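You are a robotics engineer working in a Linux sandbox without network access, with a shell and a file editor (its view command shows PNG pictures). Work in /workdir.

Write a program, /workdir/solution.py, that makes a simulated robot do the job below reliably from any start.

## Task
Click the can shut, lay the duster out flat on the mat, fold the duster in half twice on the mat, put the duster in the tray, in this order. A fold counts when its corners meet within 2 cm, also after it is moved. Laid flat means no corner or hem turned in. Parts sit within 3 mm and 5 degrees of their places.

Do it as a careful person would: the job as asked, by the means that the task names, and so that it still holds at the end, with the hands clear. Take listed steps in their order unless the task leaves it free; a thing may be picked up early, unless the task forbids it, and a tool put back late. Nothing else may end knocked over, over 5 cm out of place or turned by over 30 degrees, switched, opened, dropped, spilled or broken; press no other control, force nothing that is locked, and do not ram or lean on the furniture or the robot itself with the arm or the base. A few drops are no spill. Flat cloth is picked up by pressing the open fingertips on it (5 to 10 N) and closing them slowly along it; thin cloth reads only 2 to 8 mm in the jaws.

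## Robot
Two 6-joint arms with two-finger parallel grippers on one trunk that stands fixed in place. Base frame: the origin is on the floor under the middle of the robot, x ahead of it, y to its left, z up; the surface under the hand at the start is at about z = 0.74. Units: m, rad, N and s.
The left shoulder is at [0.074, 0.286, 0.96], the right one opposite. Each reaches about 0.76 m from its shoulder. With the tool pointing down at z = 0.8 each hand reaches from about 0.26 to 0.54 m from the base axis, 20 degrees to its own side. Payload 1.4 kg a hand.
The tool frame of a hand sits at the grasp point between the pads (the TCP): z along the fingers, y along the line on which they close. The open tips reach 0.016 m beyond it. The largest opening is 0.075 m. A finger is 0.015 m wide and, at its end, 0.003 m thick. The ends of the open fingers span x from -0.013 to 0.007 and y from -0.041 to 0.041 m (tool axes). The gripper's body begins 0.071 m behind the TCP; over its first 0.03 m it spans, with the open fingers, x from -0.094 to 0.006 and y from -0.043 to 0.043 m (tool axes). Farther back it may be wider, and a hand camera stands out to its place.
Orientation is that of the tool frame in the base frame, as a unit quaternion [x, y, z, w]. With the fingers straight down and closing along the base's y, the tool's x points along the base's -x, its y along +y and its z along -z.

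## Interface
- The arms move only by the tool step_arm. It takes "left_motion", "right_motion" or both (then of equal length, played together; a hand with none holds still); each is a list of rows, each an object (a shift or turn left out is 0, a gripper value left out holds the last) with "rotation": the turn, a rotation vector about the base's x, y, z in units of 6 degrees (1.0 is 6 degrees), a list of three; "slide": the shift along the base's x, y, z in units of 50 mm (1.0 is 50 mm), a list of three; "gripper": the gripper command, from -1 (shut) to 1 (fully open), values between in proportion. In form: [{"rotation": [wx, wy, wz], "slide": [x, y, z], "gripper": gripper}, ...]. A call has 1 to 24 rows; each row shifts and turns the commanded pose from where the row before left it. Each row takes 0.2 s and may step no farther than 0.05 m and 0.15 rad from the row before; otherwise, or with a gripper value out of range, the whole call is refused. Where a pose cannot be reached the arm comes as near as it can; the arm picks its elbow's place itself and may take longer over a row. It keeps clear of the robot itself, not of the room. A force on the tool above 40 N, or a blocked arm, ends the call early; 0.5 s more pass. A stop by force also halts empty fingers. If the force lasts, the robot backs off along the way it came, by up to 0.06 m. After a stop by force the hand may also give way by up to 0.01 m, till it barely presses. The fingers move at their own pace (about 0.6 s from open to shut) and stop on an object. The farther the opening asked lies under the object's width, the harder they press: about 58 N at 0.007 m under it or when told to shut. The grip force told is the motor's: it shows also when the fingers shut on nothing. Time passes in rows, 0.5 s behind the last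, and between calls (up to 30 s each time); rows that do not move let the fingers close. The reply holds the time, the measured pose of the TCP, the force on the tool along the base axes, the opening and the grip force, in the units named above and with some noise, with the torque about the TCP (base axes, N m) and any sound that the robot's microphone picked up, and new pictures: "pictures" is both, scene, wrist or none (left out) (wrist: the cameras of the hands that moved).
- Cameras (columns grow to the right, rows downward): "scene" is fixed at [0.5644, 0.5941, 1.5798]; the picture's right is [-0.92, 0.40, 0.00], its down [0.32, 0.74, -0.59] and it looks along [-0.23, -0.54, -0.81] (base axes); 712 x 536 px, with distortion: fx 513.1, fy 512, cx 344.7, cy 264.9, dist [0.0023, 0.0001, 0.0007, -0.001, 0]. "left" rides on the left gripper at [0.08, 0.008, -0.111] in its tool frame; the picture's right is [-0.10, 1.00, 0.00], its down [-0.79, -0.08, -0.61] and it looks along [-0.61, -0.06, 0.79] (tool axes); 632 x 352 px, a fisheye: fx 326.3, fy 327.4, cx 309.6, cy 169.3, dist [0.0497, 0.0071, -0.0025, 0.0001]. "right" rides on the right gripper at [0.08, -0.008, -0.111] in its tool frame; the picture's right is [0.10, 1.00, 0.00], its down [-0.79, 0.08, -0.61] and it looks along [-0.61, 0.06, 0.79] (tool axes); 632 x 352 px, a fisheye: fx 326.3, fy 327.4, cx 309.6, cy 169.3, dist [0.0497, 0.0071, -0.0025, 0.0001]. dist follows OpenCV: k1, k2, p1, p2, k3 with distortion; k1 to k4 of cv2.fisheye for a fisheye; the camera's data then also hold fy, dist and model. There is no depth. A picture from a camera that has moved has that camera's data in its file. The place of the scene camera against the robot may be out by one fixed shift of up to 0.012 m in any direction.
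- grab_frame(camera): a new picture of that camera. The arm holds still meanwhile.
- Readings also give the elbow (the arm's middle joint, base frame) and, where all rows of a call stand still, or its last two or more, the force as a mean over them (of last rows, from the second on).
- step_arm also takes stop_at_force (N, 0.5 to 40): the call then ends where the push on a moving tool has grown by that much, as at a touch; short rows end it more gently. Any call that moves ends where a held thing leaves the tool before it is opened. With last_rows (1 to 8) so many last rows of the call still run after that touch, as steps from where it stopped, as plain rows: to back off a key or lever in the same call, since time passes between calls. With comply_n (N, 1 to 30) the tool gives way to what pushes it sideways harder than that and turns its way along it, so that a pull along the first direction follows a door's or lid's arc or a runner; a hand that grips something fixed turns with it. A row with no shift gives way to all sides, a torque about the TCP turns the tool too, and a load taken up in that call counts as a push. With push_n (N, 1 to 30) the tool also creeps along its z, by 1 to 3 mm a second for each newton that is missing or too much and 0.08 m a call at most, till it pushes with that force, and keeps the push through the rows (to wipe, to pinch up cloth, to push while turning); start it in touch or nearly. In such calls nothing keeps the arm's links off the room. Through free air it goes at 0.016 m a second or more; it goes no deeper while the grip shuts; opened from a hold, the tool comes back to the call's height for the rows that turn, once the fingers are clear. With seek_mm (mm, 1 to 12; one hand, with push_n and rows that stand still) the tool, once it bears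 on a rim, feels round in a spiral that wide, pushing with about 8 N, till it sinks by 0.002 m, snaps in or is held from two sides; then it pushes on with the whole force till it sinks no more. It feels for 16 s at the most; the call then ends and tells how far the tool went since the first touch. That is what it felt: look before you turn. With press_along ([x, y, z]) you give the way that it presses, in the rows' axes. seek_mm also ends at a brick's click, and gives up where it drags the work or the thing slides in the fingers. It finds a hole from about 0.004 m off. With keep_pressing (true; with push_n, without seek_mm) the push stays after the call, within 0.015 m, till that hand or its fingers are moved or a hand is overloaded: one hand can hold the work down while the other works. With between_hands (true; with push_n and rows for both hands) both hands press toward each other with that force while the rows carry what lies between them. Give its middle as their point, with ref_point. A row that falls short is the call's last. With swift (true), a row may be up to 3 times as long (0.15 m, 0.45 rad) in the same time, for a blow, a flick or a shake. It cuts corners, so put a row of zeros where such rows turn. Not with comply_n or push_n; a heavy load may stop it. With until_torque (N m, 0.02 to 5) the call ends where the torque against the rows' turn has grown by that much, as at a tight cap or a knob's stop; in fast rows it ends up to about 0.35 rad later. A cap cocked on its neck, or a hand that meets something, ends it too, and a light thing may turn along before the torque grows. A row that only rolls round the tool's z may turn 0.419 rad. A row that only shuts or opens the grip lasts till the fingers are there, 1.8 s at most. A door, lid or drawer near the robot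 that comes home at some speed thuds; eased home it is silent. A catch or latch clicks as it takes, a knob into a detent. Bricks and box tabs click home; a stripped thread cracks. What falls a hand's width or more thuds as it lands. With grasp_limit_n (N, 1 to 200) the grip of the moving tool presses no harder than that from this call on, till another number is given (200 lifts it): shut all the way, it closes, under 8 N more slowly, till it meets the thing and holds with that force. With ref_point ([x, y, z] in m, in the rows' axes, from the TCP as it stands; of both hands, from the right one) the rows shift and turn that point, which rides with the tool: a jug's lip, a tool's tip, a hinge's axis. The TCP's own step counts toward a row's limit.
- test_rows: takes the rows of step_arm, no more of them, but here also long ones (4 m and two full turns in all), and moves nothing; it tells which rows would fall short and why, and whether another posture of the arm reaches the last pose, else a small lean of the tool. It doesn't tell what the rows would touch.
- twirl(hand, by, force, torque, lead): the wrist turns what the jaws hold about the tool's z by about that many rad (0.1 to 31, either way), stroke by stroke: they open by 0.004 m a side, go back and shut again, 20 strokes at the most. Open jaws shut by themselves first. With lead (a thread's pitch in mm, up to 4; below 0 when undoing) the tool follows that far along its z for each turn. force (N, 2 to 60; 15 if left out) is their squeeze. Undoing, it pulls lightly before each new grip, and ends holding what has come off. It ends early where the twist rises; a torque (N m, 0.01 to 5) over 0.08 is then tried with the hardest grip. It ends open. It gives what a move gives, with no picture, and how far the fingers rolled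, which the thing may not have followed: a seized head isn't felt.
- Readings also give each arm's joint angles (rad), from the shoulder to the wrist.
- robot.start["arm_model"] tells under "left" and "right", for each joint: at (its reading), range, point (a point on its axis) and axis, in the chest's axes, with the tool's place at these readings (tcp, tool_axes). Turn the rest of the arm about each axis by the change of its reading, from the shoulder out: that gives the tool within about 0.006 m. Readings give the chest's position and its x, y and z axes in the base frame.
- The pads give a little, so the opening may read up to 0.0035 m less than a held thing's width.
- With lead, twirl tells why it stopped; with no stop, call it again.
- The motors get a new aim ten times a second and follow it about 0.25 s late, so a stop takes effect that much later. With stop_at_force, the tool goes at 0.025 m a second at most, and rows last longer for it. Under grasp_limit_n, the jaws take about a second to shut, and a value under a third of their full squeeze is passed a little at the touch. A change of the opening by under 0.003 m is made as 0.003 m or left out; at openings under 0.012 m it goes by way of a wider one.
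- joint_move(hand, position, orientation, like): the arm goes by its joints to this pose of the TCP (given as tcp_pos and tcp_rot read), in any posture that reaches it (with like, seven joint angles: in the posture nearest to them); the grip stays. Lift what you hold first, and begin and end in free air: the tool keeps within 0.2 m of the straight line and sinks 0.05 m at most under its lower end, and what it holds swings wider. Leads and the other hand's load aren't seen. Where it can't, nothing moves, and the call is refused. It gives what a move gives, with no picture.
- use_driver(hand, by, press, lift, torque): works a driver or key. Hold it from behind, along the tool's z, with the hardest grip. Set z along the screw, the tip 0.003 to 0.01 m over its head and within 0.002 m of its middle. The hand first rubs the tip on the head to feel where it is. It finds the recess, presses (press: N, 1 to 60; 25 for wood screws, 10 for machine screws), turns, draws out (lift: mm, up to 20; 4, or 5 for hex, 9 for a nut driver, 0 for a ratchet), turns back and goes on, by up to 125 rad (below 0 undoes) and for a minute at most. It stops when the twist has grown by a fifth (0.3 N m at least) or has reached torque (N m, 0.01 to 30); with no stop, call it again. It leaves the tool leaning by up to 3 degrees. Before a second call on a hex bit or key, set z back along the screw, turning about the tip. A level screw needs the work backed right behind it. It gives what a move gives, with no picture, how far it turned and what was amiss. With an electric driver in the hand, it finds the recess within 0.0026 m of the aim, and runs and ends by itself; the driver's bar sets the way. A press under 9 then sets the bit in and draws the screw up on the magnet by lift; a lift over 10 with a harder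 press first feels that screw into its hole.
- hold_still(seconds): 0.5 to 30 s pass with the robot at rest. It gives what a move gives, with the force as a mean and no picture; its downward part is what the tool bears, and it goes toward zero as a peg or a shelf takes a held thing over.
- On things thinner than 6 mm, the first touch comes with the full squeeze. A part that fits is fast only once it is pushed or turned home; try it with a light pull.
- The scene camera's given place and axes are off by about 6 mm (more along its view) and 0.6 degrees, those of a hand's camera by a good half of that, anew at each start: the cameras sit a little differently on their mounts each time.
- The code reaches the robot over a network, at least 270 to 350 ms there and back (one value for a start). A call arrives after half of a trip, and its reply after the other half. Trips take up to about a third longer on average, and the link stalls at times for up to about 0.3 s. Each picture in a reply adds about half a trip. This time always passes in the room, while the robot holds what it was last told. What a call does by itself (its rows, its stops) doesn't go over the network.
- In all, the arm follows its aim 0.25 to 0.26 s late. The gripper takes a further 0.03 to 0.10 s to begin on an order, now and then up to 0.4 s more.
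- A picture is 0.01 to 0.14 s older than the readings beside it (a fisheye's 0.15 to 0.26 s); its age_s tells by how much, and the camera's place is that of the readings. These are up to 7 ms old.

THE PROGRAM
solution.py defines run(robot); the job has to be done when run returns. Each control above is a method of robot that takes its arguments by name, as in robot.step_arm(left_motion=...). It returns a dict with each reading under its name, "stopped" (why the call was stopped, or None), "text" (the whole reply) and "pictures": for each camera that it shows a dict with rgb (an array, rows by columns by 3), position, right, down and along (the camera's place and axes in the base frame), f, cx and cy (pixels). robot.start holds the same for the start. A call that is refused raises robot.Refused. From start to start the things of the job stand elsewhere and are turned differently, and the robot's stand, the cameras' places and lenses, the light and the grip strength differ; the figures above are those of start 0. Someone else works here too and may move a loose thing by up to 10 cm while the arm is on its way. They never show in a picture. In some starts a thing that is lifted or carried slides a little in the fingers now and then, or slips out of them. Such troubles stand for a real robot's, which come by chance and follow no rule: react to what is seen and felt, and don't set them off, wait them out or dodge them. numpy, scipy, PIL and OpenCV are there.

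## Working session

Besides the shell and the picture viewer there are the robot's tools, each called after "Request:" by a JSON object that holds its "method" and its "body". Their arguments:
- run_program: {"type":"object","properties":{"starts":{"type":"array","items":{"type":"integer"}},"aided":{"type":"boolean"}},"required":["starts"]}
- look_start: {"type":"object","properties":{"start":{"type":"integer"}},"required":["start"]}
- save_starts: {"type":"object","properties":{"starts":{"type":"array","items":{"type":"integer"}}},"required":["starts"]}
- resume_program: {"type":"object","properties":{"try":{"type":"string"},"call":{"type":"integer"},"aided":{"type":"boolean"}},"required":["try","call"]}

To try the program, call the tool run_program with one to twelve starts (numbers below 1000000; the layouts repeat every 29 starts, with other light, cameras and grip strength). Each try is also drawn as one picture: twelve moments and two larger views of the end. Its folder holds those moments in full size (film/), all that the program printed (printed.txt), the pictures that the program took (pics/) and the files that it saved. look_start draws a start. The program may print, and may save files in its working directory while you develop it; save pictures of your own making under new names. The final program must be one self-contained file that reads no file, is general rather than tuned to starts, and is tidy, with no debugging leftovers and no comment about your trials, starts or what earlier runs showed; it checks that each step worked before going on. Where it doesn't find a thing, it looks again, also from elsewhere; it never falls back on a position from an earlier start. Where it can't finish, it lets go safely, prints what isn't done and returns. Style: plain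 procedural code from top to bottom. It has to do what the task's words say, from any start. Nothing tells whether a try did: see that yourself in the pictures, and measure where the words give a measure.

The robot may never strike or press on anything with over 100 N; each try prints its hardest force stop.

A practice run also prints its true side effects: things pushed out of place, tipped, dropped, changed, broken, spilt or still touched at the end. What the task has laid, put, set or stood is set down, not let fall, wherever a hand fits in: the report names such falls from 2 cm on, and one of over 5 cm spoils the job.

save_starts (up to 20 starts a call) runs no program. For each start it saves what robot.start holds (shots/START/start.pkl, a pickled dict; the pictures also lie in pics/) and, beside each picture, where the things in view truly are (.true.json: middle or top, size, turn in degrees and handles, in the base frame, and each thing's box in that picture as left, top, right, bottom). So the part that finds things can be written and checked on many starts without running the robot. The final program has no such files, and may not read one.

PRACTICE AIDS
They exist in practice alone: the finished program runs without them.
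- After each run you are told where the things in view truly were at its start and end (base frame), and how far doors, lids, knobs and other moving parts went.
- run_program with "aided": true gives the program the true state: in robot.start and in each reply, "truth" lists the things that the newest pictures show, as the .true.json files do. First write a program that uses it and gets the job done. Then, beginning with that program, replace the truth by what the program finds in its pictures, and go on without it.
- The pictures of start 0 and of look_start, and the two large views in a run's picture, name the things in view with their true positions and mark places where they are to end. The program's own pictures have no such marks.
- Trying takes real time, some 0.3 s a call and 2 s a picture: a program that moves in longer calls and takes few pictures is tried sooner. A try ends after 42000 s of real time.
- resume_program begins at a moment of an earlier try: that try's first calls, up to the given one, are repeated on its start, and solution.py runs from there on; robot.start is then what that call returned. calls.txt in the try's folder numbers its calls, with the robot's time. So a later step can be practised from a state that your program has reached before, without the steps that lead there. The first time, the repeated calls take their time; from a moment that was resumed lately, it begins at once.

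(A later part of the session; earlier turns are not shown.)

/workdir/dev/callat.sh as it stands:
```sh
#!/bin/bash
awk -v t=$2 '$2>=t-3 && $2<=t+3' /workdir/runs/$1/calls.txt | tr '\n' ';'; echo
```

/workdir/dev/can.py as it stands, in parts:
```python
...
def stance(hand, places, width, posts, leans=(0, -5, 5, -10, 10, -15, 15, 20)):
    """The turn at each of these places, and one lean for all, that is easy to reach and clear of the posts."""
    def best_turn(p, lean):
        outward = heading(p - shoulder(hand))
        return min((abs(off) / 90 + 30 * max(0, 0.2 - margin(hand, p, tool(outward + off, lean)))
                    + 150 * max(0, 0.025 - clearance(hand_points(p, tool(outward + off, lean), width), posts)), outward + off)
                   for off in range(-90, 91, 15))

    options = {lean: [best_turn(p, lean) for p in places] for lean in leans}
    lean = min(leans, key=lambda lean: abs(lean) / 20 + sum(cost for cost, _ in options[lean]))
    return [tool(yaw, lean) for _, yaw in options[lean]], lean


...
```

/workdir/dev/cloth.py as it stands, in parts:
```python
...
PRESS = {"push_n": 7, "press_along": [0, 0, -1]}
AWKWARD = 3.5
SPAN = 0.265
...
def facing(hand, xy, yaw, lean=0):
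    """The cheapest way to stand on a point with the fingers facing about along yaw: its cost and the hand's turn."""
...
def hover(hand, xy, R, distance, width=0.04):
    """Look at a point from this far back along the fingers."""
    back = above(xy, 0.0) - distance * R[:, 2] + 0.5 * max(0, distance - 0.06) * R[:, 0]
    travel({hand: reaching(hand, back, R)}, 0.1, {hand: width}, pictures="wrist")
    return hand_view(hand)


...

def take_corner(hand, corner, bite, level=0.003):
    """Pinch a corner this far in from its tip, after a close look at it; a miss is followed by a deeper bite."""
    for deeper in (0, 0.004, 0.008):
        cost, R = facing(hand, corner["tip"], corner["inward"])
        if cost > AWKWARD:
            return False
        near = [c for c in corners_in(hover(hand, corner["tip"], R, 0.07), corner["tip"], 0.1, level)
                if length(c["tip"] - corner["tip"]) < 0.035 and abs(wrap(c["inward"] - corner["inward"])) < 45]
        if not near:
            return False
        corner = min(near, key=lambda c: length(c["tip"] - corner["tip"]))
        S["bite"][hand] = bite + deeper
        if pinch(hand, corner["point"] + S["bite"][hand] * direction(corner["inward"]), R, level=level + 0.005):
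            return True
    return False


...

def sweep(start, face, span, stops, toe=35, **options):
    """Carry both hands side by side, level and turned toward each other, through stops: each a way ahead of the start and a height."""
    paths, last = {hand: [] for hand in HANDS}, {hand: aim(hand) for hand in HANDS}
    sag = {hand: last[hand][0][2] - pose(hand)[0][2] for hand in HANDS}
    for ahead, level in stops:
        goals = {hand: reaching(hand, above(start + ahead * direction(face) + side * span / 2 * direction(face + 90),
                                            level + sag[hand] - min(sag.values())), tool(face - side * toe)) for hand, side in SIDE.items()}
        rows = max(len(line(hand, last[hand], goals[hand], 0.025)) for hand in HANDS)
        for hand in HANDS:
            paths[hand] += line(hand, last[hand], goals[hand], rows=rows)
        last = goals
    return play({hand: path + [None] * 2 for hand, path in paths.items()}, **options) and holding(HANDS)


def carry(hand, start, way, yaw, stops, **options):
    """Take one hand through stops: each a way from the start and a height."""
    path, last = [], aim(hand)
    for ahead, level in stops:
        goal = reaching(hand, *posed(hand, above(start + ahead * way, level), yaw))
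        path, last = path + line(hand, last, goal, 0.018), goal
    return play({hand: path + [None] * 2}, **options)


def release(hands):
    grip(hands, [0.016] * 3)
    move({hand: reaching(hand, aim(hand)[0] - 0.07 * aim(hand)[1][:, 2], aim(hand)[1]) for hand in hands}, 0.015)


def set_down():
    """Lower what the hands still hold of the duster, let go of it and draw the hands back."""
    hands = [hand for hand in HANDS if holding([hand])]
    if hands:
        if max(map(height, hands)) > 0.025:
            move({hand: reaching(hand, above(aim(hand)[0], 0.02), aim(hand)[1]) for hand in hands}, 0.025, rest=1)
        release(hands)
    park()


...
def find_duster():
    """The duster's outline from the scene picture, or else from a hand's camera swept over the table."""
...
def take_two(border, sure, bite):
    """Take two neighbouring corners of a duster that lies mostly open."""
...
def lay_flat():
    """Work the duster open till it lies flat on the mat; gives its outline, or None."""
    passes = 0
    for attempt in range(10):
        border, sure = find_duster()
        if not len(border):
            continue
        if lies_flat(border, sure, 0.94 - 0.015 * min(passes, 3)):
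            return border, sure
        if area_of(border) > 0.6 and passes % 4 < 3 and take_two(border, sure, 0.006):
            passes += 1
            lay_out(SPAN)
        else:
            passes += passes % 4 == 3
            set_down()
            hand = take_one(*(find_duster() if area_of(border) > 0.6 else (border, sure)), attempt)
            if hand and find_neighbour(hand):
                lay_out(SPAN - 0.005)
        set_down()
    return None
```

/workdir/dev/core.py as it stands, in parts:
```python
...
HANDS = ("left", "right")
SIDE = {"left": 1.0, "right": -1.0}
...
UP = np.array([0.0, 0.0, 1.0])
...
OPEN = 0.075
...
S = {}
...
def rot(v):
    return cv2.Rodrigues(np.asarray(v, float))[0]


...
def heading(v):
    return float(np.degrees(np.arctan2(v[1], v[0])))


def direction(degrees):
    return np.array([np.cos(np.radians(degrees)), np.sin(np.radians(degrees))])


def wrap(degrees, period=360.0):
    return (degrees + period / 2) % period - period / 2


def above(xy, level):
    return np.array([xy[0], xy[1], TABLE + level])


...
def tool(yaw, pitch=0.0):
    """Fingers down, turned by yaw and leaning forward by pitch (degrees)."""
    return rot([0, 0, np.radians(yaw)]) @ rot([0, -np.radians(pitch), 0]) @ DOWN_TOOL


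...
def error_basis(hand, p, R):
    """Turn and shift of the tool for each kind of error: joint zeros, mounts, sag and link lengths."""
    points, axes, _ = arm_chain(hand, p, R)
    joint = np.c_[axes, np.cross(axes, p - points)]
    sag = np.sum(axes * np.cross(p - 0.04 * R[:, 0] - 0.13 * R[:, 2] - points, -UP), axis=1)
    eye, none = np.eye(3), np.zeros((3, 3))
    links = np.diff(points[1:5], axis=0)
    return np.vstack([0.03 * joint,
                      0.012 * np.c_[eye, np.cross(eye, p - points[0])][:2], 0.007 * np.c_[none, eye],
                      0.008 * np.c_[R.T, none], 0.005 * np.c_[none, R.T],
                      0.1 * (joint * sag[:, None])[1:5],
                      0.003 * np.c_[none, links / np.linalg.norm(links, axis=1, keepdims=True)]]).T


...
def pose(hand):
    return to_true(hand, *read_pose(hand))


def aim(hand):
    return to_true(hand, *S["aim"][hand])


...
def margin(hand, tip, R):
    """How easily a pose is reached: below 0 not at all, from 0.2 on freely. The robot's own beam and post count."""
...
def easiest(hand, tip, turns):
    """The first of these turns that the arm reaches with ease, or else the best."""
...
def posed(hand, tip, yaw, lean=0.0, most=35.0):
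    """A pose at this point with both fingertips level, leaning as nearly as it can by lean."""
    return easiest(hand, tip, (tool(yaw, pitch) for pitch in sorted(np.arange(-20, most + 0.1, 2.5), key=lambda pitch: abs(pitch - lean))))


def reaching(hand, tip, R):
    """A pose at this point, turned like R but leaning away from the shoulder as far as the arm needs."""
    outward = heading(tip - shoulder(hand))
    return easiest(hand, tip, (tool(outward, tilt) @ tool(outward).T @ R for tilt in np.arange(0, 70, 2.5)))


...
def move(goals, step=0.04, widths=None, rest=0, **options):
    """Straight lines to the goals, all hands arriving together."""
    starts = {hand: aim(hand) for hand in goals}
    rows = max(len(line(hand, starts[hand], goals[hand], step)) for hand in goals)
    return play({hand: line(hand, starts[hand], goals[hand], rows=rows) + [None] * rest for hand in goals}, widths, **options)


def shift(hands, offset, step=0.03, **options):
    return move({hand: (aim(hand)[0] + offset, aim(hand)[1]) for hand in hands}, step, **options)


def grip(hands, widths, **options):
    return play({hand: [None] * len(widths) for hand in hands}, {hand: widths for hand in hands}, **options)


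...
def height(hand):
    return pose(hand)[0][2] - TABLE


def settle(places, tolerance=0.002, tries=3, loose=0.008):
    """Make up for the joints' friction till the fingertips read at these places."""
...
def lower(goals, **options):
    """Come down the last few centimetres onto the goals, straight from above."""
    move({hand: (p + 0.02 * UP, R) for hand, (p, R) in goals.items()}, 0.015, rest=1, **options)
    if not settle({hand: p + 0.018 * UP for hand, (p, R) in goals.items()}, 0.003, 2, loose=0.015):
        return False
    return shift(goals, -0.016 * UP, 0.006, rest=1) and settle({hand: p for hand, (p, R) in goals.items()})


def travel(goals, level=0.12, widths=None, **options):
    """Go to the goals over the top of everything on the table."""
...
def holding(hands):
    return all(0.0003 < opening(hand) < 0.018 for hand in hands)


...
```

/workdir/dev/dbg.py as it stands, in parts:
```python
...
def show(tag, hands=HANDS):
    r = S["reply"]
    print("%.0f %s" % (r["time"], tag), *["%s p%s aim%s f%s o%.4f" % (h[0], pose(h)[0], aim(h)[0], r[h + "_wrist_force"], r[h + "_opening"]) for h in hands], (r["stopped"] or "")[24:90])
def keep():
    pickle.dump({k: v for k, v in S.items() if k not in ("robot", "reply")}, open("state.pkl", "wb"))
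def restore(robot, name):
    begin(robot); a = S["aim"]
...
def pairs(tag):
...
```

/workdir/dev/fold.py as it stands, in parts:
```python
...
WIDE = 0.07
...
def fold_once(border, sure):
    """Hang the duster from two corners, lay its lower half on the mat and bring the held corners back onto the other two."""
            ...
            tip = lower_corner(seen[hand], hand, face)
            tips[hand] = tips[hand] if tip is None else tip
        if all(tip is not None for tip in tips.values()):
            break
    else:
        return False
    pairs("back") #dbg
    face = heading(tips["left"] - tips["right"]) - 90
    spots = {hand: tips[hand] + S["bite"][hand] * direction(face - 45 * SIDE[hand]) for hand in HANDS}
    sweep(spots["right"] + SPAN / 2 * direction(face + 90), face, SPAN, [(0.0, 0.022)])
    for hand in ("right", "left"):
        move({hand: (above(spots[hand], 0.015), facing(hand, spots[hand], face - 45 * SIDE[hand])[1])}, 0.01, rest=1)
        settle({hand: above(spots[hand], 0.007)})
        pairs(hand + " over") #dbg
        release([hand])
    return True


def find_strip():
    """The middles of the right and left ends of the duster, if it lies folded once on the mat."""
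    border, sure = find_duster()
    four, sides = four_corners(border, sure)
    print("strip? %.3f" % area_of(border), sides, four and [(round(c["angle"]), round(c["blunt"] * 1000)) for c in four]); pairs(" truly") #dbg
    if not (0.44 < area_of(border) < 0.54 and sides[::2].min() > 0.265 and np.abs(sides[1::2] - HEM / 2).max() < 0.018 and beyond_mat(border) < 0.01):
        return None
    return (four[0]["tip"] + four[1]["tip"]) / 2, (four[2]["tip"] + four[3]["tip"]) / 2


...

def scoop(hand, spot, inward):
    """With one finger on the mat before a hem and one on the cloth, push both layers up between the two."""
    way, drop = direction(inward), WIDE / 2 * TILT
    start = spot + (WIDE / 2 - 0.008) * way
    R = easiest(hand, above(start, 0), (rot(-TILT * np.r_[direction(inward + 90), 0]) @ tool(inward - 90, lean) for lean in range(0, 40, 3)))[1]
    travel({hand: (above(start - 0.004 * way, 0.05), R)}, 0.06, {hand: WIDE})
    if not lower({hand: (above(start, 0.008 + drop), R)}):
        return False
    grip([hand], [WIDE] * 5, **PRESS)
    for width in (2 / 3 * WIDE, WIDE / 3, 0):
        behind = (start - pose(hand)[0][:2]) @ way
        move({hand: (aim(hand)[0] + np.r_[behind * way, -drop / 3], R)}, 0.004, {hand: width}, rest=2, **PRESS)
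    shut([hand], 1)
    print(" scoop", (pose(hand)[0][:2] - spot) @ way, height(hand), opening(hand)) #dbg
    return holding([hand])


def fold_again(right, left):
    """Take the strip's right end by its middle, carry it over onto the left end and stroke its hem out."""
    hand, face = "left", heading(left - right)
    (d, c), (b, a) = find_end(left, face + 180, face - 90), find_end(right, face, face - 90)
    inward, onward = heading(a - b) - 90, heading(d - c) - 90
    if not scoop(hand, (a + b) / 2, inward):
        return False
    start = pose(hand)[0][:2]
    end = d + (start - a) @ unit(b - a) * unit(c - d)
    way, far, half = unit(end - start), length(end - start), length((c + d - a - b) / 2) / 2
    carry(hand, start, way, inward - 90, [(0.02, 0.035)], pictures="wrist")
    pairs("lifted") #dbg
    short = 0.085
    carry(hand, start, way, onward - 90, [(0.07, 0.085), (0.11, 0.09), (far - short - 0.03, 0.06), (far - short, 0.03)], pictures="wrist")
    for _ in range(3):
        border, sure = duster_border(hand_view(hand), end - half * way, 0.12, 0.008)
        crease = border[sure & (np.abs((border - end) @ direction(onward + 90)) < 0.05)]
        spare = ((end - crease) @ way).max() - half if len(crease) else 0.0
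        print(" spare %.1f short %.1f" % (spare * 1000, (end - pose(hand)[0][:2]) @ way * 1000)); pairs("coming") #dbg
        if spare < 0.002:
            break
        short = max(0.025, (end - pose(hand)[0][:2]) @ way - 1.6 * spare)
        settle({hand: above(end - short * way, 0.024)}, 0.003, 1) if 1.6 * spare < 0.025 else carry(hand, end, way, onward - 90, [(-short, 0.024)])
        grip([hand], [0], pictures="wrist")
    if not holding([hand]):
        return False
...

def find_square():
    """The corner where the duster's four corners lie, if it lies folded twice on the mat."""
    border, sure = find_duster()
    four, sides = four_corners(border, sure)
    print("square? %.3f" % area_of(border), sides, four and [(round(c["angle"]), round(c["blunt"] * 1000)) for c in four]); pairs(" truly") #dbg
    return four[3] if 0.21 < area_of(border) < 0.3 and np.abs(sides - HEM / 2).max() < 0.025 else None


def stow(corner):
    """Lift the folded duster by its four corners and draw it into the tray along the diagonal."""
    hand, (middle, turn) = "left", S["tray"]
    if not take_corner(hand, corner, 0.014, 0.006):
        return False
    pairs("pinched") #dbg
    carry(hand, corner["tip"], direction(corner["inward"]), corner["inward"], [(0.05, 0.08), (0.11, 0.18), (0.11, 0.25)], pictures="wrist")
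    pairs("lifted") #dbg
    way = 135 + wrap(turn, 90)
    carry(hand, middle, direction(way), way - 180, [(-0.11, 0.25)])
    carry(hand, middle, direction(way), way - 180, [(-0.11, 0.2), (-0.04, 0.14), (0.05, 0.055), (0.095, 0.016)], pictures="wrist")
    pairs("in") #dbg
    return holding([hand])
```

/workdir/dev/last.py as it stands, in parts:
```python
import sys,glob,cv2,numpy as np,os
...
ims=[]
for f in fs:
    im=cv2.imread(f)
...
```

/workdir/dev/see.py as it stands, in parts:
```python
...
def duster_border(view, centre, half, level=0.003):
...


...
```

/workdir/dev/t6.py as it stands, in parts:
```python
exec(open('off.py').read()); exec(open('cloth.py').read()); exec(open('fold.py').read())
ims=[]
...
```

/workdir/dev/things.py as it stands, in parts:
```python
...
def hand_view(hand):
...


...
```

View /workdir/tmp/a.png

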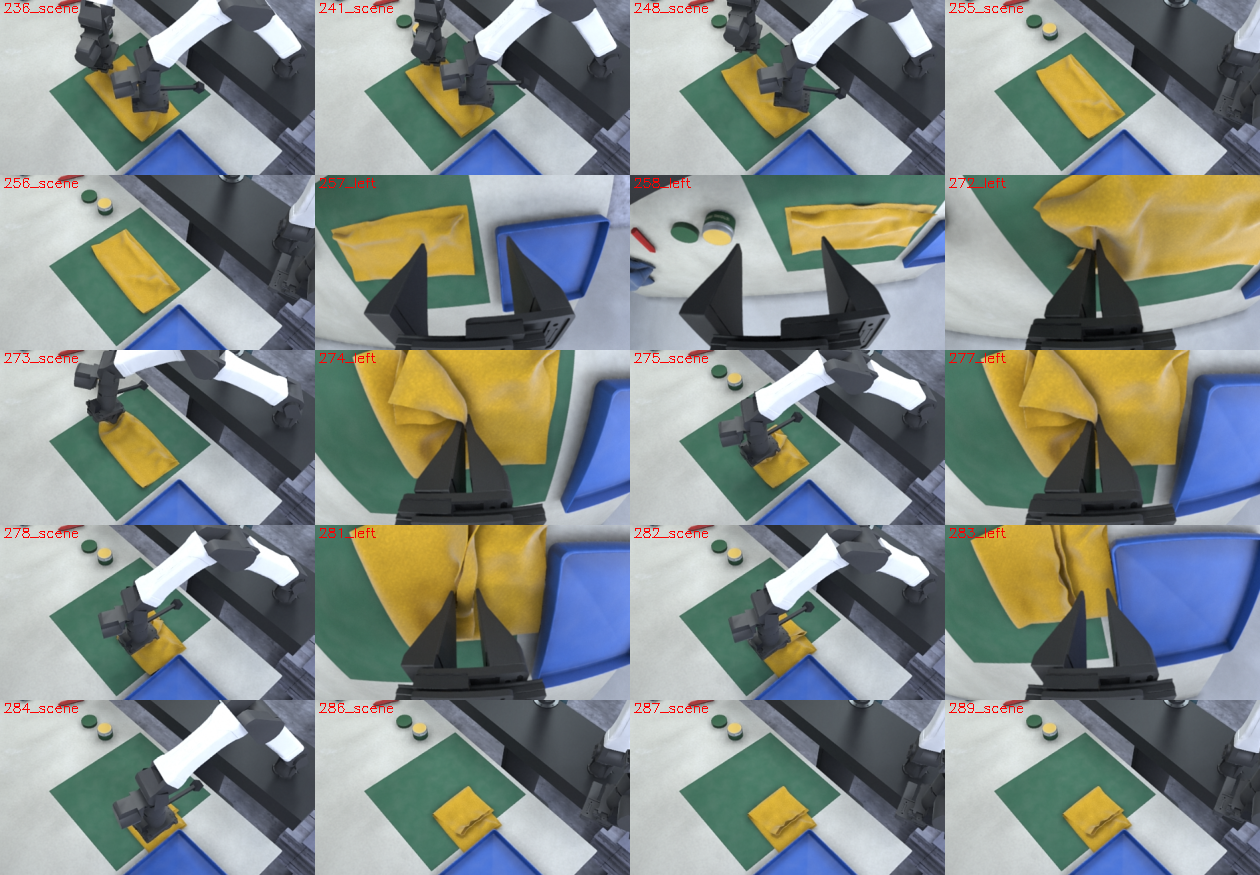

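```bash
cd /workdir/dev; grep -n "" ../runs/060_start19/calls.txt | awk '$2>=452 && $2<=461' | head; python3 - <<'P'
s=open('cloth.py').read()
s=s.replace('''    path, last = [], aim(hand)
    for ahead, level in stops:
        goal = reaching(hand, *posed(hand, above(start + ahead * way, level), yaw))''','''    path, last = [], aim(hand)
    sag = max(0, last[0][2] - pose(hand)[0][2])
    for ahead, level in stops:
        goal = reaching(hand, *posed(hand, above(start + ahead * way, level + sag), yaw))''')
open('cloth.py','w').write(s)
s=open('fold.py').read()
a=s.index('    carry(hand, start, way, inward - 90, [(0.02, 0.035)]'); b=s.index('def find_square')
s=s[:a]+'''    carry(hand, start, way, inward - 90, [(0.02, 0.05)], pictures="wrist")
    pairs("lifted") #dbg
    carry(hand, start, way, onward - 90, [(0.07, 0.08), (0.11, 0.085), (far - 0.1, 0.07)])
    short = 0.075
    for _ in range(4):
        shift([hand], above(end - short * way, 0.028) - pose(hand)[0], 0.012, rest=2, pictures="wrist")
        border, sure = duster_border(hand_view(hand), end - half * way, 0.12, 0.008)
        crease = border[sure & (np.abs((border - end) @ direction(onward + 90)) < 0.05)]
        spare = ((end - crease) @ way).max() - half + 0.005 if len(crease) else 0.0
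        short = (end - pose(hand)[0][:2]) @ way
        print(" spare %.1f short %.1f z %.1f" % (spare * 1000, short * 1000, height(hand) * 1000)); pairs("coming") #dbg
        if spare < 0.002 or short < 0.015:
            break
        short = max(0.01, short - 1.7 * spare)
    if not holding([hand]):
        return False
    settle({hand: above(end - short * way, 0.018)}, 0.003, 2)
    pin = end - (half + spare - 0.02) * way
    R = easiest("right", above(pin, 0), (rot(np.radians(tilt) * np.r_[direction(onward - 90), 0]) @ tool(onward - 90, tilt - 25) for tilt in range(25, 60, 3)))[1]
    travel({"right": (above(pin, 0.05), R)}, 0.1, {"right": 0})
    lower({"right": (above(pin, 0.014), R)})
    grip(["right"], [0] * 6, push_n=14, press_along=[0, 0, -1], keep_pressing=True)
    grip([hand], [0.02] * 3, pictures="wrist")
    pairs("open") #dbg
    R = rot(np.radians(8) * np.r_[direction(onward - 90), 0]) @ aim(hand)[1]
    move({hand: (aim(hand)[0], R)})
    grip([hand], [0.02] * 6, pictures="wrist", **PRESS)
    for k in range(2): #dbg
        shift([hand], np.r_[(short + 0.03) / 2 * way, 0], 0.008, pictures="wrist", **PRESS)
        pairs("stroke") #dbg
    shift(HANDS, 0.07 * UP, 0.02, rest=1, pictures="wrist")
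    pairs("swept") #dbg
    return True


'''+s[b:]
open('fold.py','w').write(s)
P
cat > e28.py <<'P'
def run(robot):
    restore(robot,RUN); S['bite']={}
    ends=find_strip()
    if ends and fold_again(*ends):
        set_down(); keep(); c=find_square()
        if c: stow(c)
    set_down(); pairs('end'); keep()
RUN='060_start19'
P
./mk.sh core.py things.py can.py tray.py see.py cloth.py fold.py dbg.py e28.py; ./callat.sh 060_start19 455
```

```text
216:216 455.5 s step_arm
217:217 455.9 s grab_frame
218:218 456.6 s grab_frame
219:219 459.8 s step_arm
dups ['play']
216 455.5 s step_arm;217 455.9 s grab_frame;218 456.6 s grab_frame;
```

Request:
{"method": "resume_program", "body": {"try": "060_start19", "call": 216, "aided": true}}

```text
start 19: the program ran to its end; ended at 576 s after 67 calls; force stops 0; side effects: none; picture: runs/061_start19/film.png
truly, at the start (base frame, m): wax can middle [0.321, -0.241, 0.759], turned -106.0 degrees; wax can lid middle [0.329, -0.331, 0.746], turned -148.0 degrees; duster middle [0.474, -0.296, 0.761], its own corners [[0.412, -0.23, 0.741], [0.376, -0.315, 0.75], [0.533, -0.272, 0.742], [0.533, -0.213, 0.755]], 24% lying open; mat top [0.41, 0.005, 0.74], turned -90.0 degrees; tray top [0.494, 0.267, 0.744], turned -84.0 degrees; crayon middle [0.321, -0.461, 0.748], turned -20.0 degrees; tray middle [0.494, 0.267, 0.755], turned -84.0 degrees
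truly, at the end (base frame, m): wax can middle [0.321, -0.241, 0.759], turned -106.0 degrees; wax can lid middle [0.328, -0.33, 0.746], turned -147.0 degrees; duster middle [0.504, 0.323, 0.754], its own corners [[0.42, 0.386, 0.753], [0.42, 0.395, 0.755], [0.421, 0.386, 0.76], [0.445, 0.297, 0.745]], 26% lying open; mat top [0.41, 0.005, 0.74], turned -90.0 degrees; tray top [0.5, 0.321, 0.744], turned -90.0 degrees; crayon middle [0.321, -0.461, 0.748], turned -20.0 degrees; tray middle [0.5, 0.321, 0.755], turned -90.0 degrees; blue shorts middle [0.425, -0.725, 0.766], its own corners (two of the hem, then the upper outer ends) [[0.453, -0.648, 0.741], [0.461, -0.825, 0.741], [0.42, -0.714, 0.761], [0.45, -0.705, 0.768]], the middle of its top edge [0.465, -0.654, 0.765], 21% lying open
strip? 0.476 [0.292 0.136 0.298 0.14 ] [(91, 3), (93, 3), (93, 6), (90, 3)]
 truly open 0.51 top 0.766 [[343, 163, 18], [321, -118, 3], [313, -127, 1], [336, 168, 1]] [28, 1, 30, 2, 29, 29]
 end [array([0.337, 0.168]), array([0.487, 0.157])]
 end [array([ 0.475, -0.137]), array([ 0.311, -0.124])]
 scoop 0.023690661701590933 -0.0010590172201889736 0.0038
lifted open 0.46 top 0.771 [[344, 167, 19], [330, -111, 8], [332, -120, 2], [337, 170, 1]] [28, 1, 29, 2, 29, 28]
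 spare 15.8 short 78.0 z 45.1
coming open 0.28 top 0.809 [[344, 168, 19], [380, 35, 56], [399, 35, 30], [337, 171, 1]] [14, 3, 15, 2, 14, 15]
 spare 8.7 short 51.6 z 20.5
coming open 0.26 top 0.790 [[348, 170, 20], [365, 66, 44], [376, 60, 18], [337, 171, 1]] [11, 3, 12, 2, 11, 12]
 spare 2.1 short 35.8 z 20.2
coming open 0.26 top 0.791 [[342, 170, 19], [369, 82, 44], [380, 75, 20], [337, 172, 1]] [10, 3, 11, 2, 10, 11]
 spare 0.4 short 33.5 z 27.5
coming open 0.25 top 0.794 [[342, 170, 19], [373, 82, 47], [385, 77, 23], [337, 172, 1]] [10, 3, 11, 2, 10, 11]
open open 0.24 top 0.781 [[339, 178, 15], [346, 104, 23], [354, 96, 7], [337, 179, 1]] [7, 2, 9, 1, 8, 8]
stroke open 0.26 top 0.760 [[339, 183, 13], [340, 193, 19], [340, 187, 20], [336, 183, 1]] [1, 1, 2, 1, 1, 2]
stroke open 0.26 top 0.760 [[341, 192, 13], [342, 202, 19], [343, 197, 20], [338, 192, 1]] [1, 1, 2, 1, 1, 2]
swept open 0.26 top 0.761 [[342, 192, 14], [344, 197, 21], [345, 190, 21], [338, 192, 1]] [1, 1, 2, 1, 1, 2]
square? 0.245 [0.149 0.151 0.148 0.147] [(82, 4), (89, 3), (89, 3), (91, 3)]
 truly open 0.26 top 0.761 [[342, 192, 14], [344, 197, 21], [345, 190, 21], [338, 192, 1]] [1, 1, 2, 1, 1, 2]
 pinch left yaw -63 lean -0 z 0.4 o 3.2
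pinched open 0.25 top 0.775 [[347, 187, 28], [344, 195, 25], [347, 189, 26], [334, 192, 1]] [1, 1, 3, 3, 0, 3]
lifted open 0.12 top 1.002 [[400, 113, 252], [396, 120, 246], [401, 115, 250], [346, 116, 40]] [1, 1, 22, 22, 0, 21]
in open 0.25 top 0.782 [[421, 384, 22], [416, 391, 19], [421, 386, 20], [439, 298, 5]] [1, 1, 9, 9, 0, 10]
end open 0.26 top 0.781 [[414, 387, 13], [414, 396, 15], [415, 387, 20], [439, 298, 5]] [1, 1, 9, 9, 1, 10]
```

```bash
cd /workdir/dev; r=$(ls -d ../runs/* | tail -1); sed -n '/scoop<fold/,$p' $r/log.txt | tail -n +5 | cut -c1-150 | head -40; python3 last.py - 16 4
```

```text
483 shut<scoop l [ 398 -107   -1] d[-6  7 -9] y-4 p27 r5.6 f[ 0 -2 10] o3.8  
485 carry<fold_again l [391 -80  12] d[ 8 -7 38] y-4 p15 r2.5 f[ 0  1 -2] o3.8  
489 carry<fold_again l [409  65  79] d[ 5 -2 29] y-4 p0 r1.6 f[ 4 -3 -1] o3.8  
491 fold_again<run l [420  83  45] d[ 0  2 12] y-5 p2 r0.5 f[ 1 -1  1] o3.8  
494 fold_again<run l [415 111  21] d[ 3  2 19] y-4 p1 r1.1 f[ 2 -2 -1] o3.8  
496 fold_again<run l [420 126  20] d[ 3  1 27] y-4 p1 r1.1 f[ 4 -1 -1] o3.8  
498 fold_again<run l [419 128  28] d[ 3  2 28] y-4 p1 r1.1 f[ 3 -2 -2] o3.8  
500 settle<fold_again l [419 129  26] d[ 3  2 20] y-4 p1 r1.2 f[ 4 -2  0] o3.8  
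502 settle<fold_again l [422 128  23] d[ 1  2 15] y-4 p1 r0.8 f[2 0 0] o3.8  
507 travel<fold_again r [417  33  61] d[ -7   2 -11] y-3 p2 r24.6 f[-1  0  2] o0.0  
508 lower<fold_again r [412  34  34] d[-1  1  0] y-4 p1 r24.7 f[0 0 1] o0.0  
510 lower<fold_again r [413  35  20] d[-3  0 -2] y-4 p2 r25.0 f[1 0 2] o0.0  
511 settle<lower r [410  35  13] d[-2  1 -2] y-4 p2 r25.0 f[ 0 -1  2] o0.0  
513 fold_again<run r [412  42  -1] d[ -4  -8 -17] y-3 p2 r27.1 f[-2 -4  9] o0.0  
515 fold_again<run l [422 127  23] d[ 0  3 15] y-4 p2 r0.7 f[ 2 -1  0] o19.7  
517 fold_again<run l [422 126  26] d[ 0  4 12] y-5 p2 r6.3 f[-4  2  2] o19.7  
519 fold_again<run l [423 128  10] d[ 0  3 -8] y-5 p2 r7.1 f[-2  0  1] o19.7  
521 fold_again<run l [425 144   1] d[ 0 18 -8] y-4 p1 r6.2 f[ 2 -4  7] o20.0  
523 fold_again<run l [428 158   0] d[ 0 36 -8] y-4 p2 r2.5 f[ 2 -7  8] o20.0  
526 fold_again<run l [419 191  45] d[ 9  2 17] y-4 p-0 r7.9 f[ 0  0 -3] o19.7 r [403  35  15] d[ 5  0 37] y-5 p-1 r24.8 f[ 3  1 -1] o0.0  
531 travel<park l [218 409 220] d[ 2  1 10] y20 p-0 r0.8 f[ 1  0 -2] o74.8 r [ 216 -406  197] d[ 4 -4 33] y-20 p-0 r0.5 f[ 0  0 -2] o75.1  
536 travel<hover l [338 196  70] d[-1  1  0] y-63 p2 r1.2 f[1 0 1] o40.0  
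538 lower<pinch l [343 186  28] d[ 5 -4  3] y-64 p1 r0.5 f[-2  2  1] o40.0  
540 settle<lower l [352 181  29] d[ 1 -3  3] y-64 p1 r1.1 f[-2  2  2] o40.0  
541 settle<lower l [351 179  29] d[-3 -1  3] y-64 p1 r1.1 f[0 0 0] o40.0  
543 lower<pinch l [354 178  18] d[-6  0 -2] y-64 p2 r1.3 f[0 2 2] o40.0  
544 settle<lower l [346 182  10] d[-4  0 -1] y-64 p2 r1.1 f[1 1 2] o40.0  
546 pinch<take_corner l [347 181   0] d[-5  1 -8] y-64 p2 r1.2 f[-1  0  7] o39.7  
548 shut<pinch l [353 184   1] d[0 0 0] y-64 p1 r2.9 f[0 0 4] o7.3 STOP stopped in row 5 (left hand): the held thing left the tool; the commanded pose
551 shut<pinch l [352 184   0] d[ 1  0 -9] y-64 p1 r2.9 f[-3  1  8] o3.2  
553 pinch<take_corner l [350 184  13] d[3 0 7] y-64 p-0 r0.3 f[-1  0 -1] o3.2  
558 carry<stow l [409 109 239] d[ 2  1 18] y-49 p13 r-0.1 f[-1  0 -2] o3.2  
562 carry<stow l [565 242 264] d[9 0 4] y-45 p38 r2.4 f[-4  0 -3] o3.2  
568 carry<stow l [426 381   7] d[ 3  6 13] y-45 p-0 r-1.7 f[ 4  0 -1] o3.2  
570 release<set_down l [424 381   7] d[ 4  6 13] y-45 p-0 r-1.8 f[4 1 0] o16.2  
572 release<set_down l [425 381  73] d[ 4  6 17] y-45 p-0 r-1.6 f[ 1  0 -2] o16.2  
575 travel<park l [224 411 226] d[-4 -1  4] y19 p1 r-0.5 f[1 0 2] o75.1 r [ 220 -408  230] d[ 0 -2  0] y-20 p0 r0.5 f[-1  1  0] o75.1  
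```

View /workdir/tmp/a.png

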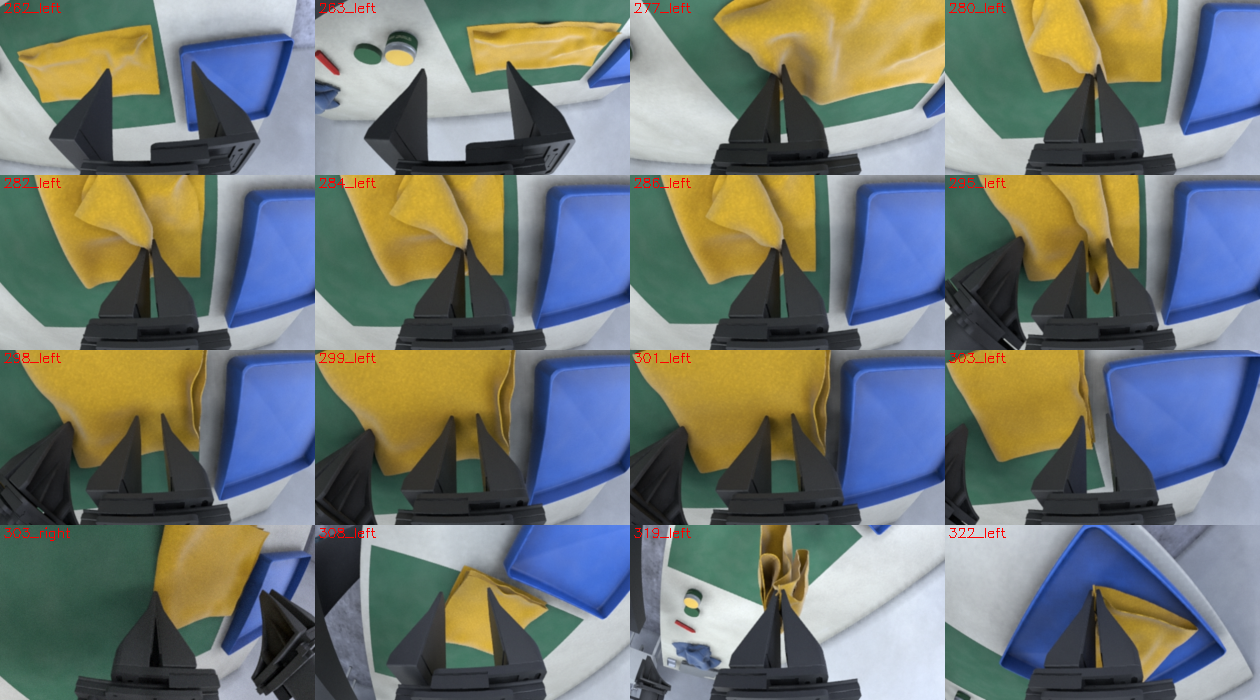

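```bash
cd /workdir/dev; python3 - <<'P'
s=open('fold.py').read()
a=s.index('    settle({hand: above(end - short * way, 0.018)}'); b=s.index('def find_square')
s=s[:a]+'''    grip([hand], [0.03] * 4, pictures="wrist")
    pairs("open") #dbg
    shift([hand], np.r_[0.04 * way, 0.0], 0.01, rest=1, pictures="wrist")
    pairs("on") #dbg
    shift([hand], np.r_[0.02 * way, 0.08], 0.02, rest=1, pictures="wrist")
    pairs("swept") #dbg
    return True


def pat(hand, corner):
    """Press a corner that curls up flat with the fingertips."""
    spot = corner["tip"] + 0.014 * direction(corner["inward"])
    R = facing(hand, spot, corner["inward"])[1]
    travel({hand: (above(spot, 0.06), R)}, 0.08, {hand: 0.008})
    lower({hand: (above(spot, 0.022), R)})
    grip([hand], [0.008] * 8, push_n=12, press_along=[0, 0, -1], pictures="wrist")
    pairs("pat") #dbg
    shift([hand], 0.08 * UP, 0.02, rest=1, pictures="wrist")
    pairs("patted") #dbg


'''+s[b:]
s=s.replace('take_corner(hand, corner, 0.014, 0.006)','take_corner(hand, corner, 0.02, 0.008, OPEN)')
open('fold.py','w').write(s)
s=open('cloth.py').read()
s=s.replace('bite, level=0.003):','bite, level=0.003, width=0.04):').replace('hover(hand, corner["tip"], R, 0.07)','hover(hand, corner["tip"], R, 0.07, width)').replace('R, level=level + 0.005)','R, width, level + 0.005)')
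open('cloth.py','w').write(s)
P
cat > e28.py <<'P'
def run(robot):
    restore(robot,RUN); S['bite']={}
    ends=find_strip()
    if ends and fold_again(*ends):
        set_down(); keep(); c=find_square()
        if c: pat('left',c); stow(c)
    set_down(); pairs('end'); keep()
RUN='060_start19'
P
./mk.sh core.py things.py can.py tray.py see.py cloth.py fold.py dbg.py e28.py
```

```text
dups ['play']
```

Request:
{"method": "resume_program", "body": {"try": "060_start19", "call": 216, "aided": true}}

```text
start 19: the program ran to its end; ended at 571 s after 64 calls; force stops 0; side effects: none; picture: runs/062_start19/film.png
truly, at the start (base frame, m): wax can middle [0.321, -0.241, 0.759], turned -106.0 degrees; wax can lid middle [0.329, -0.331, 0.746], turned -148.0 degrees; duster middle [0.474, -0.296, 0.761], its own corners [[0.412, -0.23, 0.741], [0.376, -0.315, 0.75], [0.533, -0.272, 0.742], [0.533, -0.213, 0.755]], 24% lying open; mat top [0.41, 0.005, 0.74], turned -90.0 degrees; tray top [0.494, 0.267, 0.744], turned -84.0 degrees; crayon middle [0.321, -0.461, 0.748], turned -20.0 degrees; tray middle [0.494, 0.267, 0.755], turned -84.0 degrees
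truly, at the end (base frame, m): wax can middle [0.321, -0.241, 0.759], turned -106.0 degrees; wax can lid middle [0.328, -0.33, 0.746], turned -147.0 degrees; duster middle [0.488, 0.308, 0.755], its own corners [[0.418, 0.36, 0.753], [0.404, 0.378, 0.757], [0.399, 0.372, 0.761], [0.434, 0.343, 0.745]], 25% lying open; mat top [0.41, 0.005, 0.74], turned -90.0 degrees; tray top [0.5, 0.321, 0.744], turned -90.0 degrees; crayon middle [0.321, -0.461, 0.748], turned -20.0 degrees; tray middle [0.5, 0.321, 0.755], turned -90.0 degrees; blue shorts middle [0.425, -0.725, 0.766], its own corners (two of the hem, then the upper outer ends) [[0.453, -0.648, 0.741], [0.461, -0.825, 0.741], [0.42, -0.714, 0.761], [0.45, -0.705, 0.768]], the middle of its top edge [0.465, -0.654, 0.765], 21% lying open
strip? 0.476 [0.292 0.135 0.298 0.14 ] [(91, 3), (94, 2), (93, 6), (91, 3)]
 truly open 0.51 top 0.766 [[343, 163, 18], [321, -118, 3], [313, -127, 1], [336, 168, 1]] [28, 1, 30, 2, 29, 29]
 end [array([0.336, 0.169]), array([0.486, 0.157])]
 end [array([ 0.474, -0.137]), array([ 0.31 , -0.124])]
 scoop 0.023906701985037443 -0.0013472864226180548 0.0046
lifted open 0.45 top 0.771 [[343, 164, 19], [328, -100, 5], [334, -119, 14], [336, 168, 1]] [27, 2, 29, 2, 28, 27]
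 spare 20.8 short 78.8 z 46.1
coming open 0.29 top 0.811 [[344, 166, 19], [353, 58, 65], [356, 45, 56], [337, 169, 1]] [12, 2, 14, 2, 13, 13]
 spare 7.8 short 42.2 z 15.4
coming open 0.26 top 0.788 [[347, 168, 21], [345, 97, 48], [349, 84, 38], [337, 169, 1]] [8, 2, 9, 2, 9, 9]
 spare 2.3 short 27.0 z 18.9
coming open 0.25 top 0.791 [[340, 167, 18], [348, 112, 50], [351, 100, 40], [337, 169, 1]] [6, 2, 8, 2, 7, 8]
 spare -3.5 short 23.0 z 28.9
coming open 0.24 top 0.800 [[340, 167, 17], [352, 114, 57], [354, 102, 47], [337, 169, 1]] [7, 2, 8, 2, 7, 8]
open open 0.27 top 0.760 [[340, 170, 11], [340, 192, 12], [338, 182, 14], [337, 170, 1]] [2, 1, 2, 1, 1, 2]
on open 0.27 top 0.760 [[340, 170, 11], [340, 192, 12], [338, 182, 14], [337, 170, 1]] [2, 1, 2, 1, 1, 2]
swept open 0.27 top 0.760 [[340, 170, 11], [340, 192, 12], [338, 182, 14], [337, 170, 1]] [2, 1, 2, 1, 1, 2]
square? 0.262 [0.159 0.154 0.153 0.143] [(86, 3), (94, 3), (97, 5), (85, 7)]
 truly open 0.27 top 0.760 [[340, 170, 11], [340, 192, 12], [338, 182, 14], [337, 170, 1]] [2, 1, 2, 1, 1, 2]
pat open 0.27 top 0.760 [[340, 170, 1], [339, 193, 1], [338, 183, 2], [337, 170, 0]] [2, 1, 1, 0, 1, 2]
patted open 0.27 top 0.760 [[339, 171, 6], [339, 193, 7], [336, 183, 8], [337, 170, 1]] [2, 1, 1, 1, 1, 2]
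 pinch left yaw -51 lean -0 z -2.2 o 4.3
pinched open 0.24 top 0.781 [[343, 175, 12], [327, 184, 13], [331, 188, 22], [340, 177, 1]] [2, 1, 3, 1, 2, 2]
lifted open 0.14 top 1.020 [[394, 99, 252], [379, 108, 249], [382, 114, 258], [372, 102, 45]] [2, 1, 21, 21, 2, 20]
in open 0.22 top 0.787 [[421, 379, 13], [405, 386, 14], [409, 391, 23], [428, 344, 5]] [2, 1, 5, 4, 2, 5]
end open 0.25 top 0.780 [[412, 361, 13], [398, 379, 17], [393, 373, 21], [428, 344, 5]] [2, 1, 5, 2, 2, 5]
```

```bash
cd /workdir/dev; python3 last.py - 12 4
```

```text
(no output)
```

View /workdir/tmp/a.png

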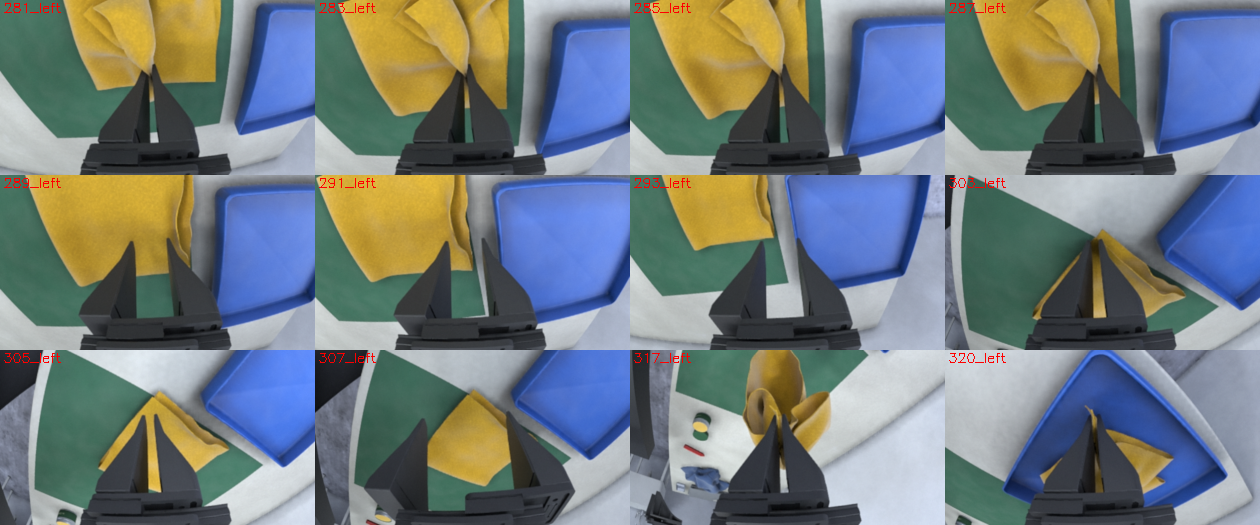

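```bash
cd /workdir/dev; python3 - <<'P'
s=open('cloth.py').read()
s=s.replace('''    sag = {hand: last[hand][0][2] - pose(hand)[0][2] for hand in HANDS}
''','')
s=s.replace('level + sag[hand] - min(sag.values()))','level + sag(hand))').replace('''    sag = max(0, last[0][2] - pose(hand)[0][2])
''','').replace('level + sag), yaw','level + sag(hand)), yaw')
s=s.replace('''def sweep(start''','''def sag(hand):
    """How far the hand hangs below its aim."""
    return max(-0.005, aim(hand)[0][2] - pose(hand)[0][2])


def sweep(start''')
a=s.index('def release('); b=s.index('def set_down')
s=s[:a]+'''def release(hands, width=0.016):
    grip(hands, [width] * 3)
    move({hand: reaching(hand, aim(hand)[0] - 0.06 * aim(hand)[1][:, 2], aim(hand)[1]) for hand in hands}, 0.015)


def pat(corners):
    """Press corners that curl up flat, coming from the inside; each is given as its tip and the way inward."""
    spots = {hand: tip + 0.012 * direction(inward) for hand, (tip, inward) in corners.items()}
    turns = {hand: facing(hand, spots[hand], inward) for hand, (tip, inward) in corners.items()}
    hands = [hand for hand in corners if turns[hand][0] < AWKWARD]
    if hands:
        travel({hand: (above(2 * spots[hand] - corners[hand][0], 0.05), turns[hand][1]) for hand in hands}, 0.06, {hand: 0.008 for hand in hands})
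        settle({hand: above(2 * spots[hand] - corners[hand][0], 0.032) for hand in hands}, 0.004, 2)
        settle({hand: above(spots[hand], 0.016) for hand in hands}, 0.003, 2)
        for hand in hands:
            grip([hand], [0.008] * 7, push_n=10, press_along=[0, 0, -1])
        shift(hands, 0.08 * UP, 0.02)


'''+s[b:]
s=s.replace('''        if max(map(height, hands)) > 0.025:
            move({hand: reaching(hand, above(aim(hand)[0], 0.02), aim(hand)[1]) for hand in hands}, 0.025, rest=1)
''','''        move({hand: reaching(hand, above(aim(hand)[0], 0.015 + sag(hand)), aim(hand)[1]) for hand in hands}, 0.025, rest=1)
''')
s=s.replace('take_two(border, sure, 0.006)','take_two(border, sure, 0.004)')
open('cloth.py','w').write(s)
s=open('fold.py').read()
s=s.replace('take_two(border, sure, 0.006)','take_two(border, sure, 0.004)')
a=s.index('    spots = {hand: tips[hand] + S["bite"]'); b=s.index('def find_strip')
s=s[:a]+'''    inward = {hand: face - 45 * side for hand, side in SIDE.items()}
    spots = {hand: tips[hand] + S["bite"][hand] * direction(inward[hand]) + 0.002 * side * direction(face + 90) - 0.003 * direction(face)
             for hand, side in SIDE.items()}
    sweep((spots["left"] + spots["right"]) / 2, face, SPAN + 0.005, [(0.0, 0.035)])
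    for level in (0.022, 0.008):
        settle({hand: above(spots[hand], level) for hand in HANDS}, 0.003, 2)
    show("over"); pairs("over") #dbg
    release(HANDS)
    pairs("released") #dbg
    pat({hand: (tips[hand], inward[hand]) for hand in HANDS})
    return True


'''+s[b:]
s=s.replace('def scoop(hand, spot, inward):','def scoop(hand, spot, inward, yaw):').replace('tool(inward - 90, lean) for','tool(yaw, lean) for').replace('scoop(hand, (a + b) / 2, inward)','scoop(hand, (a + b) / 2, inward, inward - 90)')
s=s.replace('.max() - half + 0.005 if','.max() - half if').replace('if spare < 0.002 or','if spare < 0.003 or').replace('short - 1.7 * spare','short - 1.5 * spare')
a=s.index('    grip([hand], [0.03] * 4, pictures'); b=s.index('def find_square')
s=s[:a]+'''    grip([hand], [0.03] * 4)
    shift([hand], np.r_[0.04 * way, 0.01], 0.01)
    pairs("open") #dbg
    pat({hand: (d, onward - 135)})
    return True


'''+s[b:]
a=s.index('def stow')
s=s[:a]+'''def stow(four):
    """Scoop up the folded duster's near side, let it hang and draw it into the tray."""
    hand, (middle, turn) = "left", S["tray"]
    spot, inward = (four[0]["tip"] + four[3]["tip"]) / 2, heading(four[3]["tip"] - four[0]["tip"]) - 90
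    yaw = max((inward - 90, inward + 90), key=lambda yaw: margin(hand, above(spot + WIDE / 2 * direction(inward), 0), tool(yaw)))
    border, sure = duster_border(hover(hand, spot, posed(hand, above(spot, 0.1), inward)[1], 0.1, WIDE), spot, 0.1, 0.005)
    hem = (border - spot)[sure & (np.abs((border - spot) @ direction(inward + 90)) < 0.015)] @ direction(inward)
    print(" hem", hem.min()) #dbg
    spot = spot + np.clip(hem.min() if len(hem) else 0.0, -0.015, 0.015) * direction(inward)
    if not scoop(hand, spot, inward, yaw):
        return False
    carry(hand, pose(hand)[0][:2], direction(inward), yaw, [(0.02, 0.06)], pictures="wrist")
    pairs("stack") #dbg
    carry(hand, spot, direction(inward), yaw, [(0.08, 0.11), (0.08, 0.17)], pictures="wrist")
    pairs("lifted") #dbg
    way = wrap(turn, 90) + (180 if yaw > inward else 90)
    yaw = way - 90 if yaw > inward else way + 90 - 180
    return True
'''
s=s.replace('return four[3] if 0.21','return four if 0.21')
open('fold.py','w').write(s)
P
cat > e29.py <<'P'
def run(robot):
    restore(robot,RUN); S['bite']={}
    if fold_once(*find_duster()):
        set_down(); keep(); ends=find_strip()
        if ends and fold_again(*ends):
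            set_down(); keep(); c=find_square()
            if c: stow(c)
RUN='060_start19'
P
./mk.sh core.py things.py can.py tray.py see.py cloth.py fold.py dbg.py e29.py; grep -n "park" ../runs/060_start19/log.txt | cut -c1-40
```

```text
dups ['play']
shadow sag in error_basis
23:317 travel<park l [219 410 226] d[1 0
48:374 travel<park l [217 408 225] d[3 2
86:456 travel<park l [215 406 225] d[5 4
109:504 travel<park l [222 408 211] d[-2
110:508 travel<park l [216 407 226] d[4 
```

```bash
cd /workdir/dev; sed -i 's/    sag = np.sum(axes/    load = np.sum(axes/; s/joint \* sag\[/joint * load[/' core.py; ./mk.sh core.py things.py can.py tray.py see.py cloth.py fold.py dbg.py e29.py; ./callat.sh 060_start19 374
```

```text
dups ['play']
172 373.8 s step_arm;173 374.2 s grab_frame;174 374.9 s grab_frame;
```

Request:
{"method": "resume_program", "body": {"try": "060_start19", "call": 172, "aided": true}}

```text
start 19: the program ran to its end; ended at 456 s after 46 calls; force stops 0; side effects: none; picture: runs/063_start19/film.png
truly, at the start (base frame, m): wax can middle [0.321, -0.241, 0.759], turned -106.0 degrees; wax can lid middle [0.329, -0.331, 0.746], turned -148.0 degrees; duster middle [0.474, -0.296, 0.761], its own corners [[0.412, -0.23, 0.741], [0.376, -0.315, 0.75], [0.533, -0.272, 0.742], [0.533, -0.213, 0.755]], 24% lying open; mat top [0.41, 0.005, 0.74], turned -90.0 degrees; tray top [0.494, 0.267, 0.744], turned -84.0 degrees; crayon middle [0.321, -0.461, 0.748], turned -20.0 degrees; tray middle [0.494, 0.267, 0.755], turned -84.0 degrees
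truly, at the end (base frame, m): wax can middle [0.321, -0.241, 0.759], turned -106.0 degrees; wax can lid middle [0.328, -0.33, 0.746], turned -147.0 degrees; duster middle [0.401, 0.019, 0.744], its own corners [[0.343, 0.165, 0.747], [0.315, -0.115, 0.741], [0.331, -0.127, 0.741], [0.347, 0.169, 0.741]], 47% lying open; mat top [0.41, 0.005, 0.74], turned -90.0 degrees; tray top [0.5, 0.321, 0.744], turned -90.0 degrees; crayon middle [0.321, -0.461, 0.748], turned -20.0 degrees; tray middle [0.5, 0.321, 0.755], turned -90.0 degrees; blue shorts middle [0.425, -0.725, 0.766], its own corners (two of the hem, then the upper outer ends) [[0.453, -0.648, 0.741], [0.461, -0.825, 0.741], [0.42, -0.714, 0.761], [0.45, -0.705, 0.768]], the middle of its top edge [0.465, -0.654, 0.765], 21% lying open
 pinch right yaw 44 lean -0 z -0.3 o 1.6
 pinch left yaw -43 lean -0 z -2.6 o 1.9
hang open 0.17 top 1.088 [[275, 150, 326], [276, -126, 318], [310, -119, 67], [359, 159, 95]] [28, 25, 28, 25, 38, 37]
 lower left [(array([0.344, 0.167]), 91, 2)]
 lower right [(array([ 0.327, -0.125]), 91, 2)]
back open 0.54 top 0.800 [[382, 151, 52], [382, -125, 40], [325, -127, 5], [342, 167, 1]] [28, 7, 29, 7, 29, 30]
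428 over l p[0.345 0.164 0.748] aim[0.334 0.176 0.742] f[-1.0, -1.2, 1.5] o0.0019 r p[ 0.328 -0.12   0.748] aim[ 0.318 -0.134  0.743] f[0.2, 2.6, 1.1] o0.0016 
over open 0.46 top 0.773 [[342, 163, 18], [327, -118, 10], [325, -127, 5], [342, 167, 1]] [28, 1, 29, 2, 29, 29]
released open 0.46 top 0.769 [[337, 162, 4], [320, -119, 1], [324, -127, 3], [342, 169, 1]] [28, 1, 30, 1, 29, 29]
strip? 0.438 [0.291 0.146 0.299 0.13 ] [(80, 7), (84, 4), (88, 3), (90, 3)]
 truly open 0.47 top 0.762 [[337, 165, 7], [308, -114, 1], [324, -127, 1], [341, 169, 1]] [28, 2, 30, 1, 29, 29]
```

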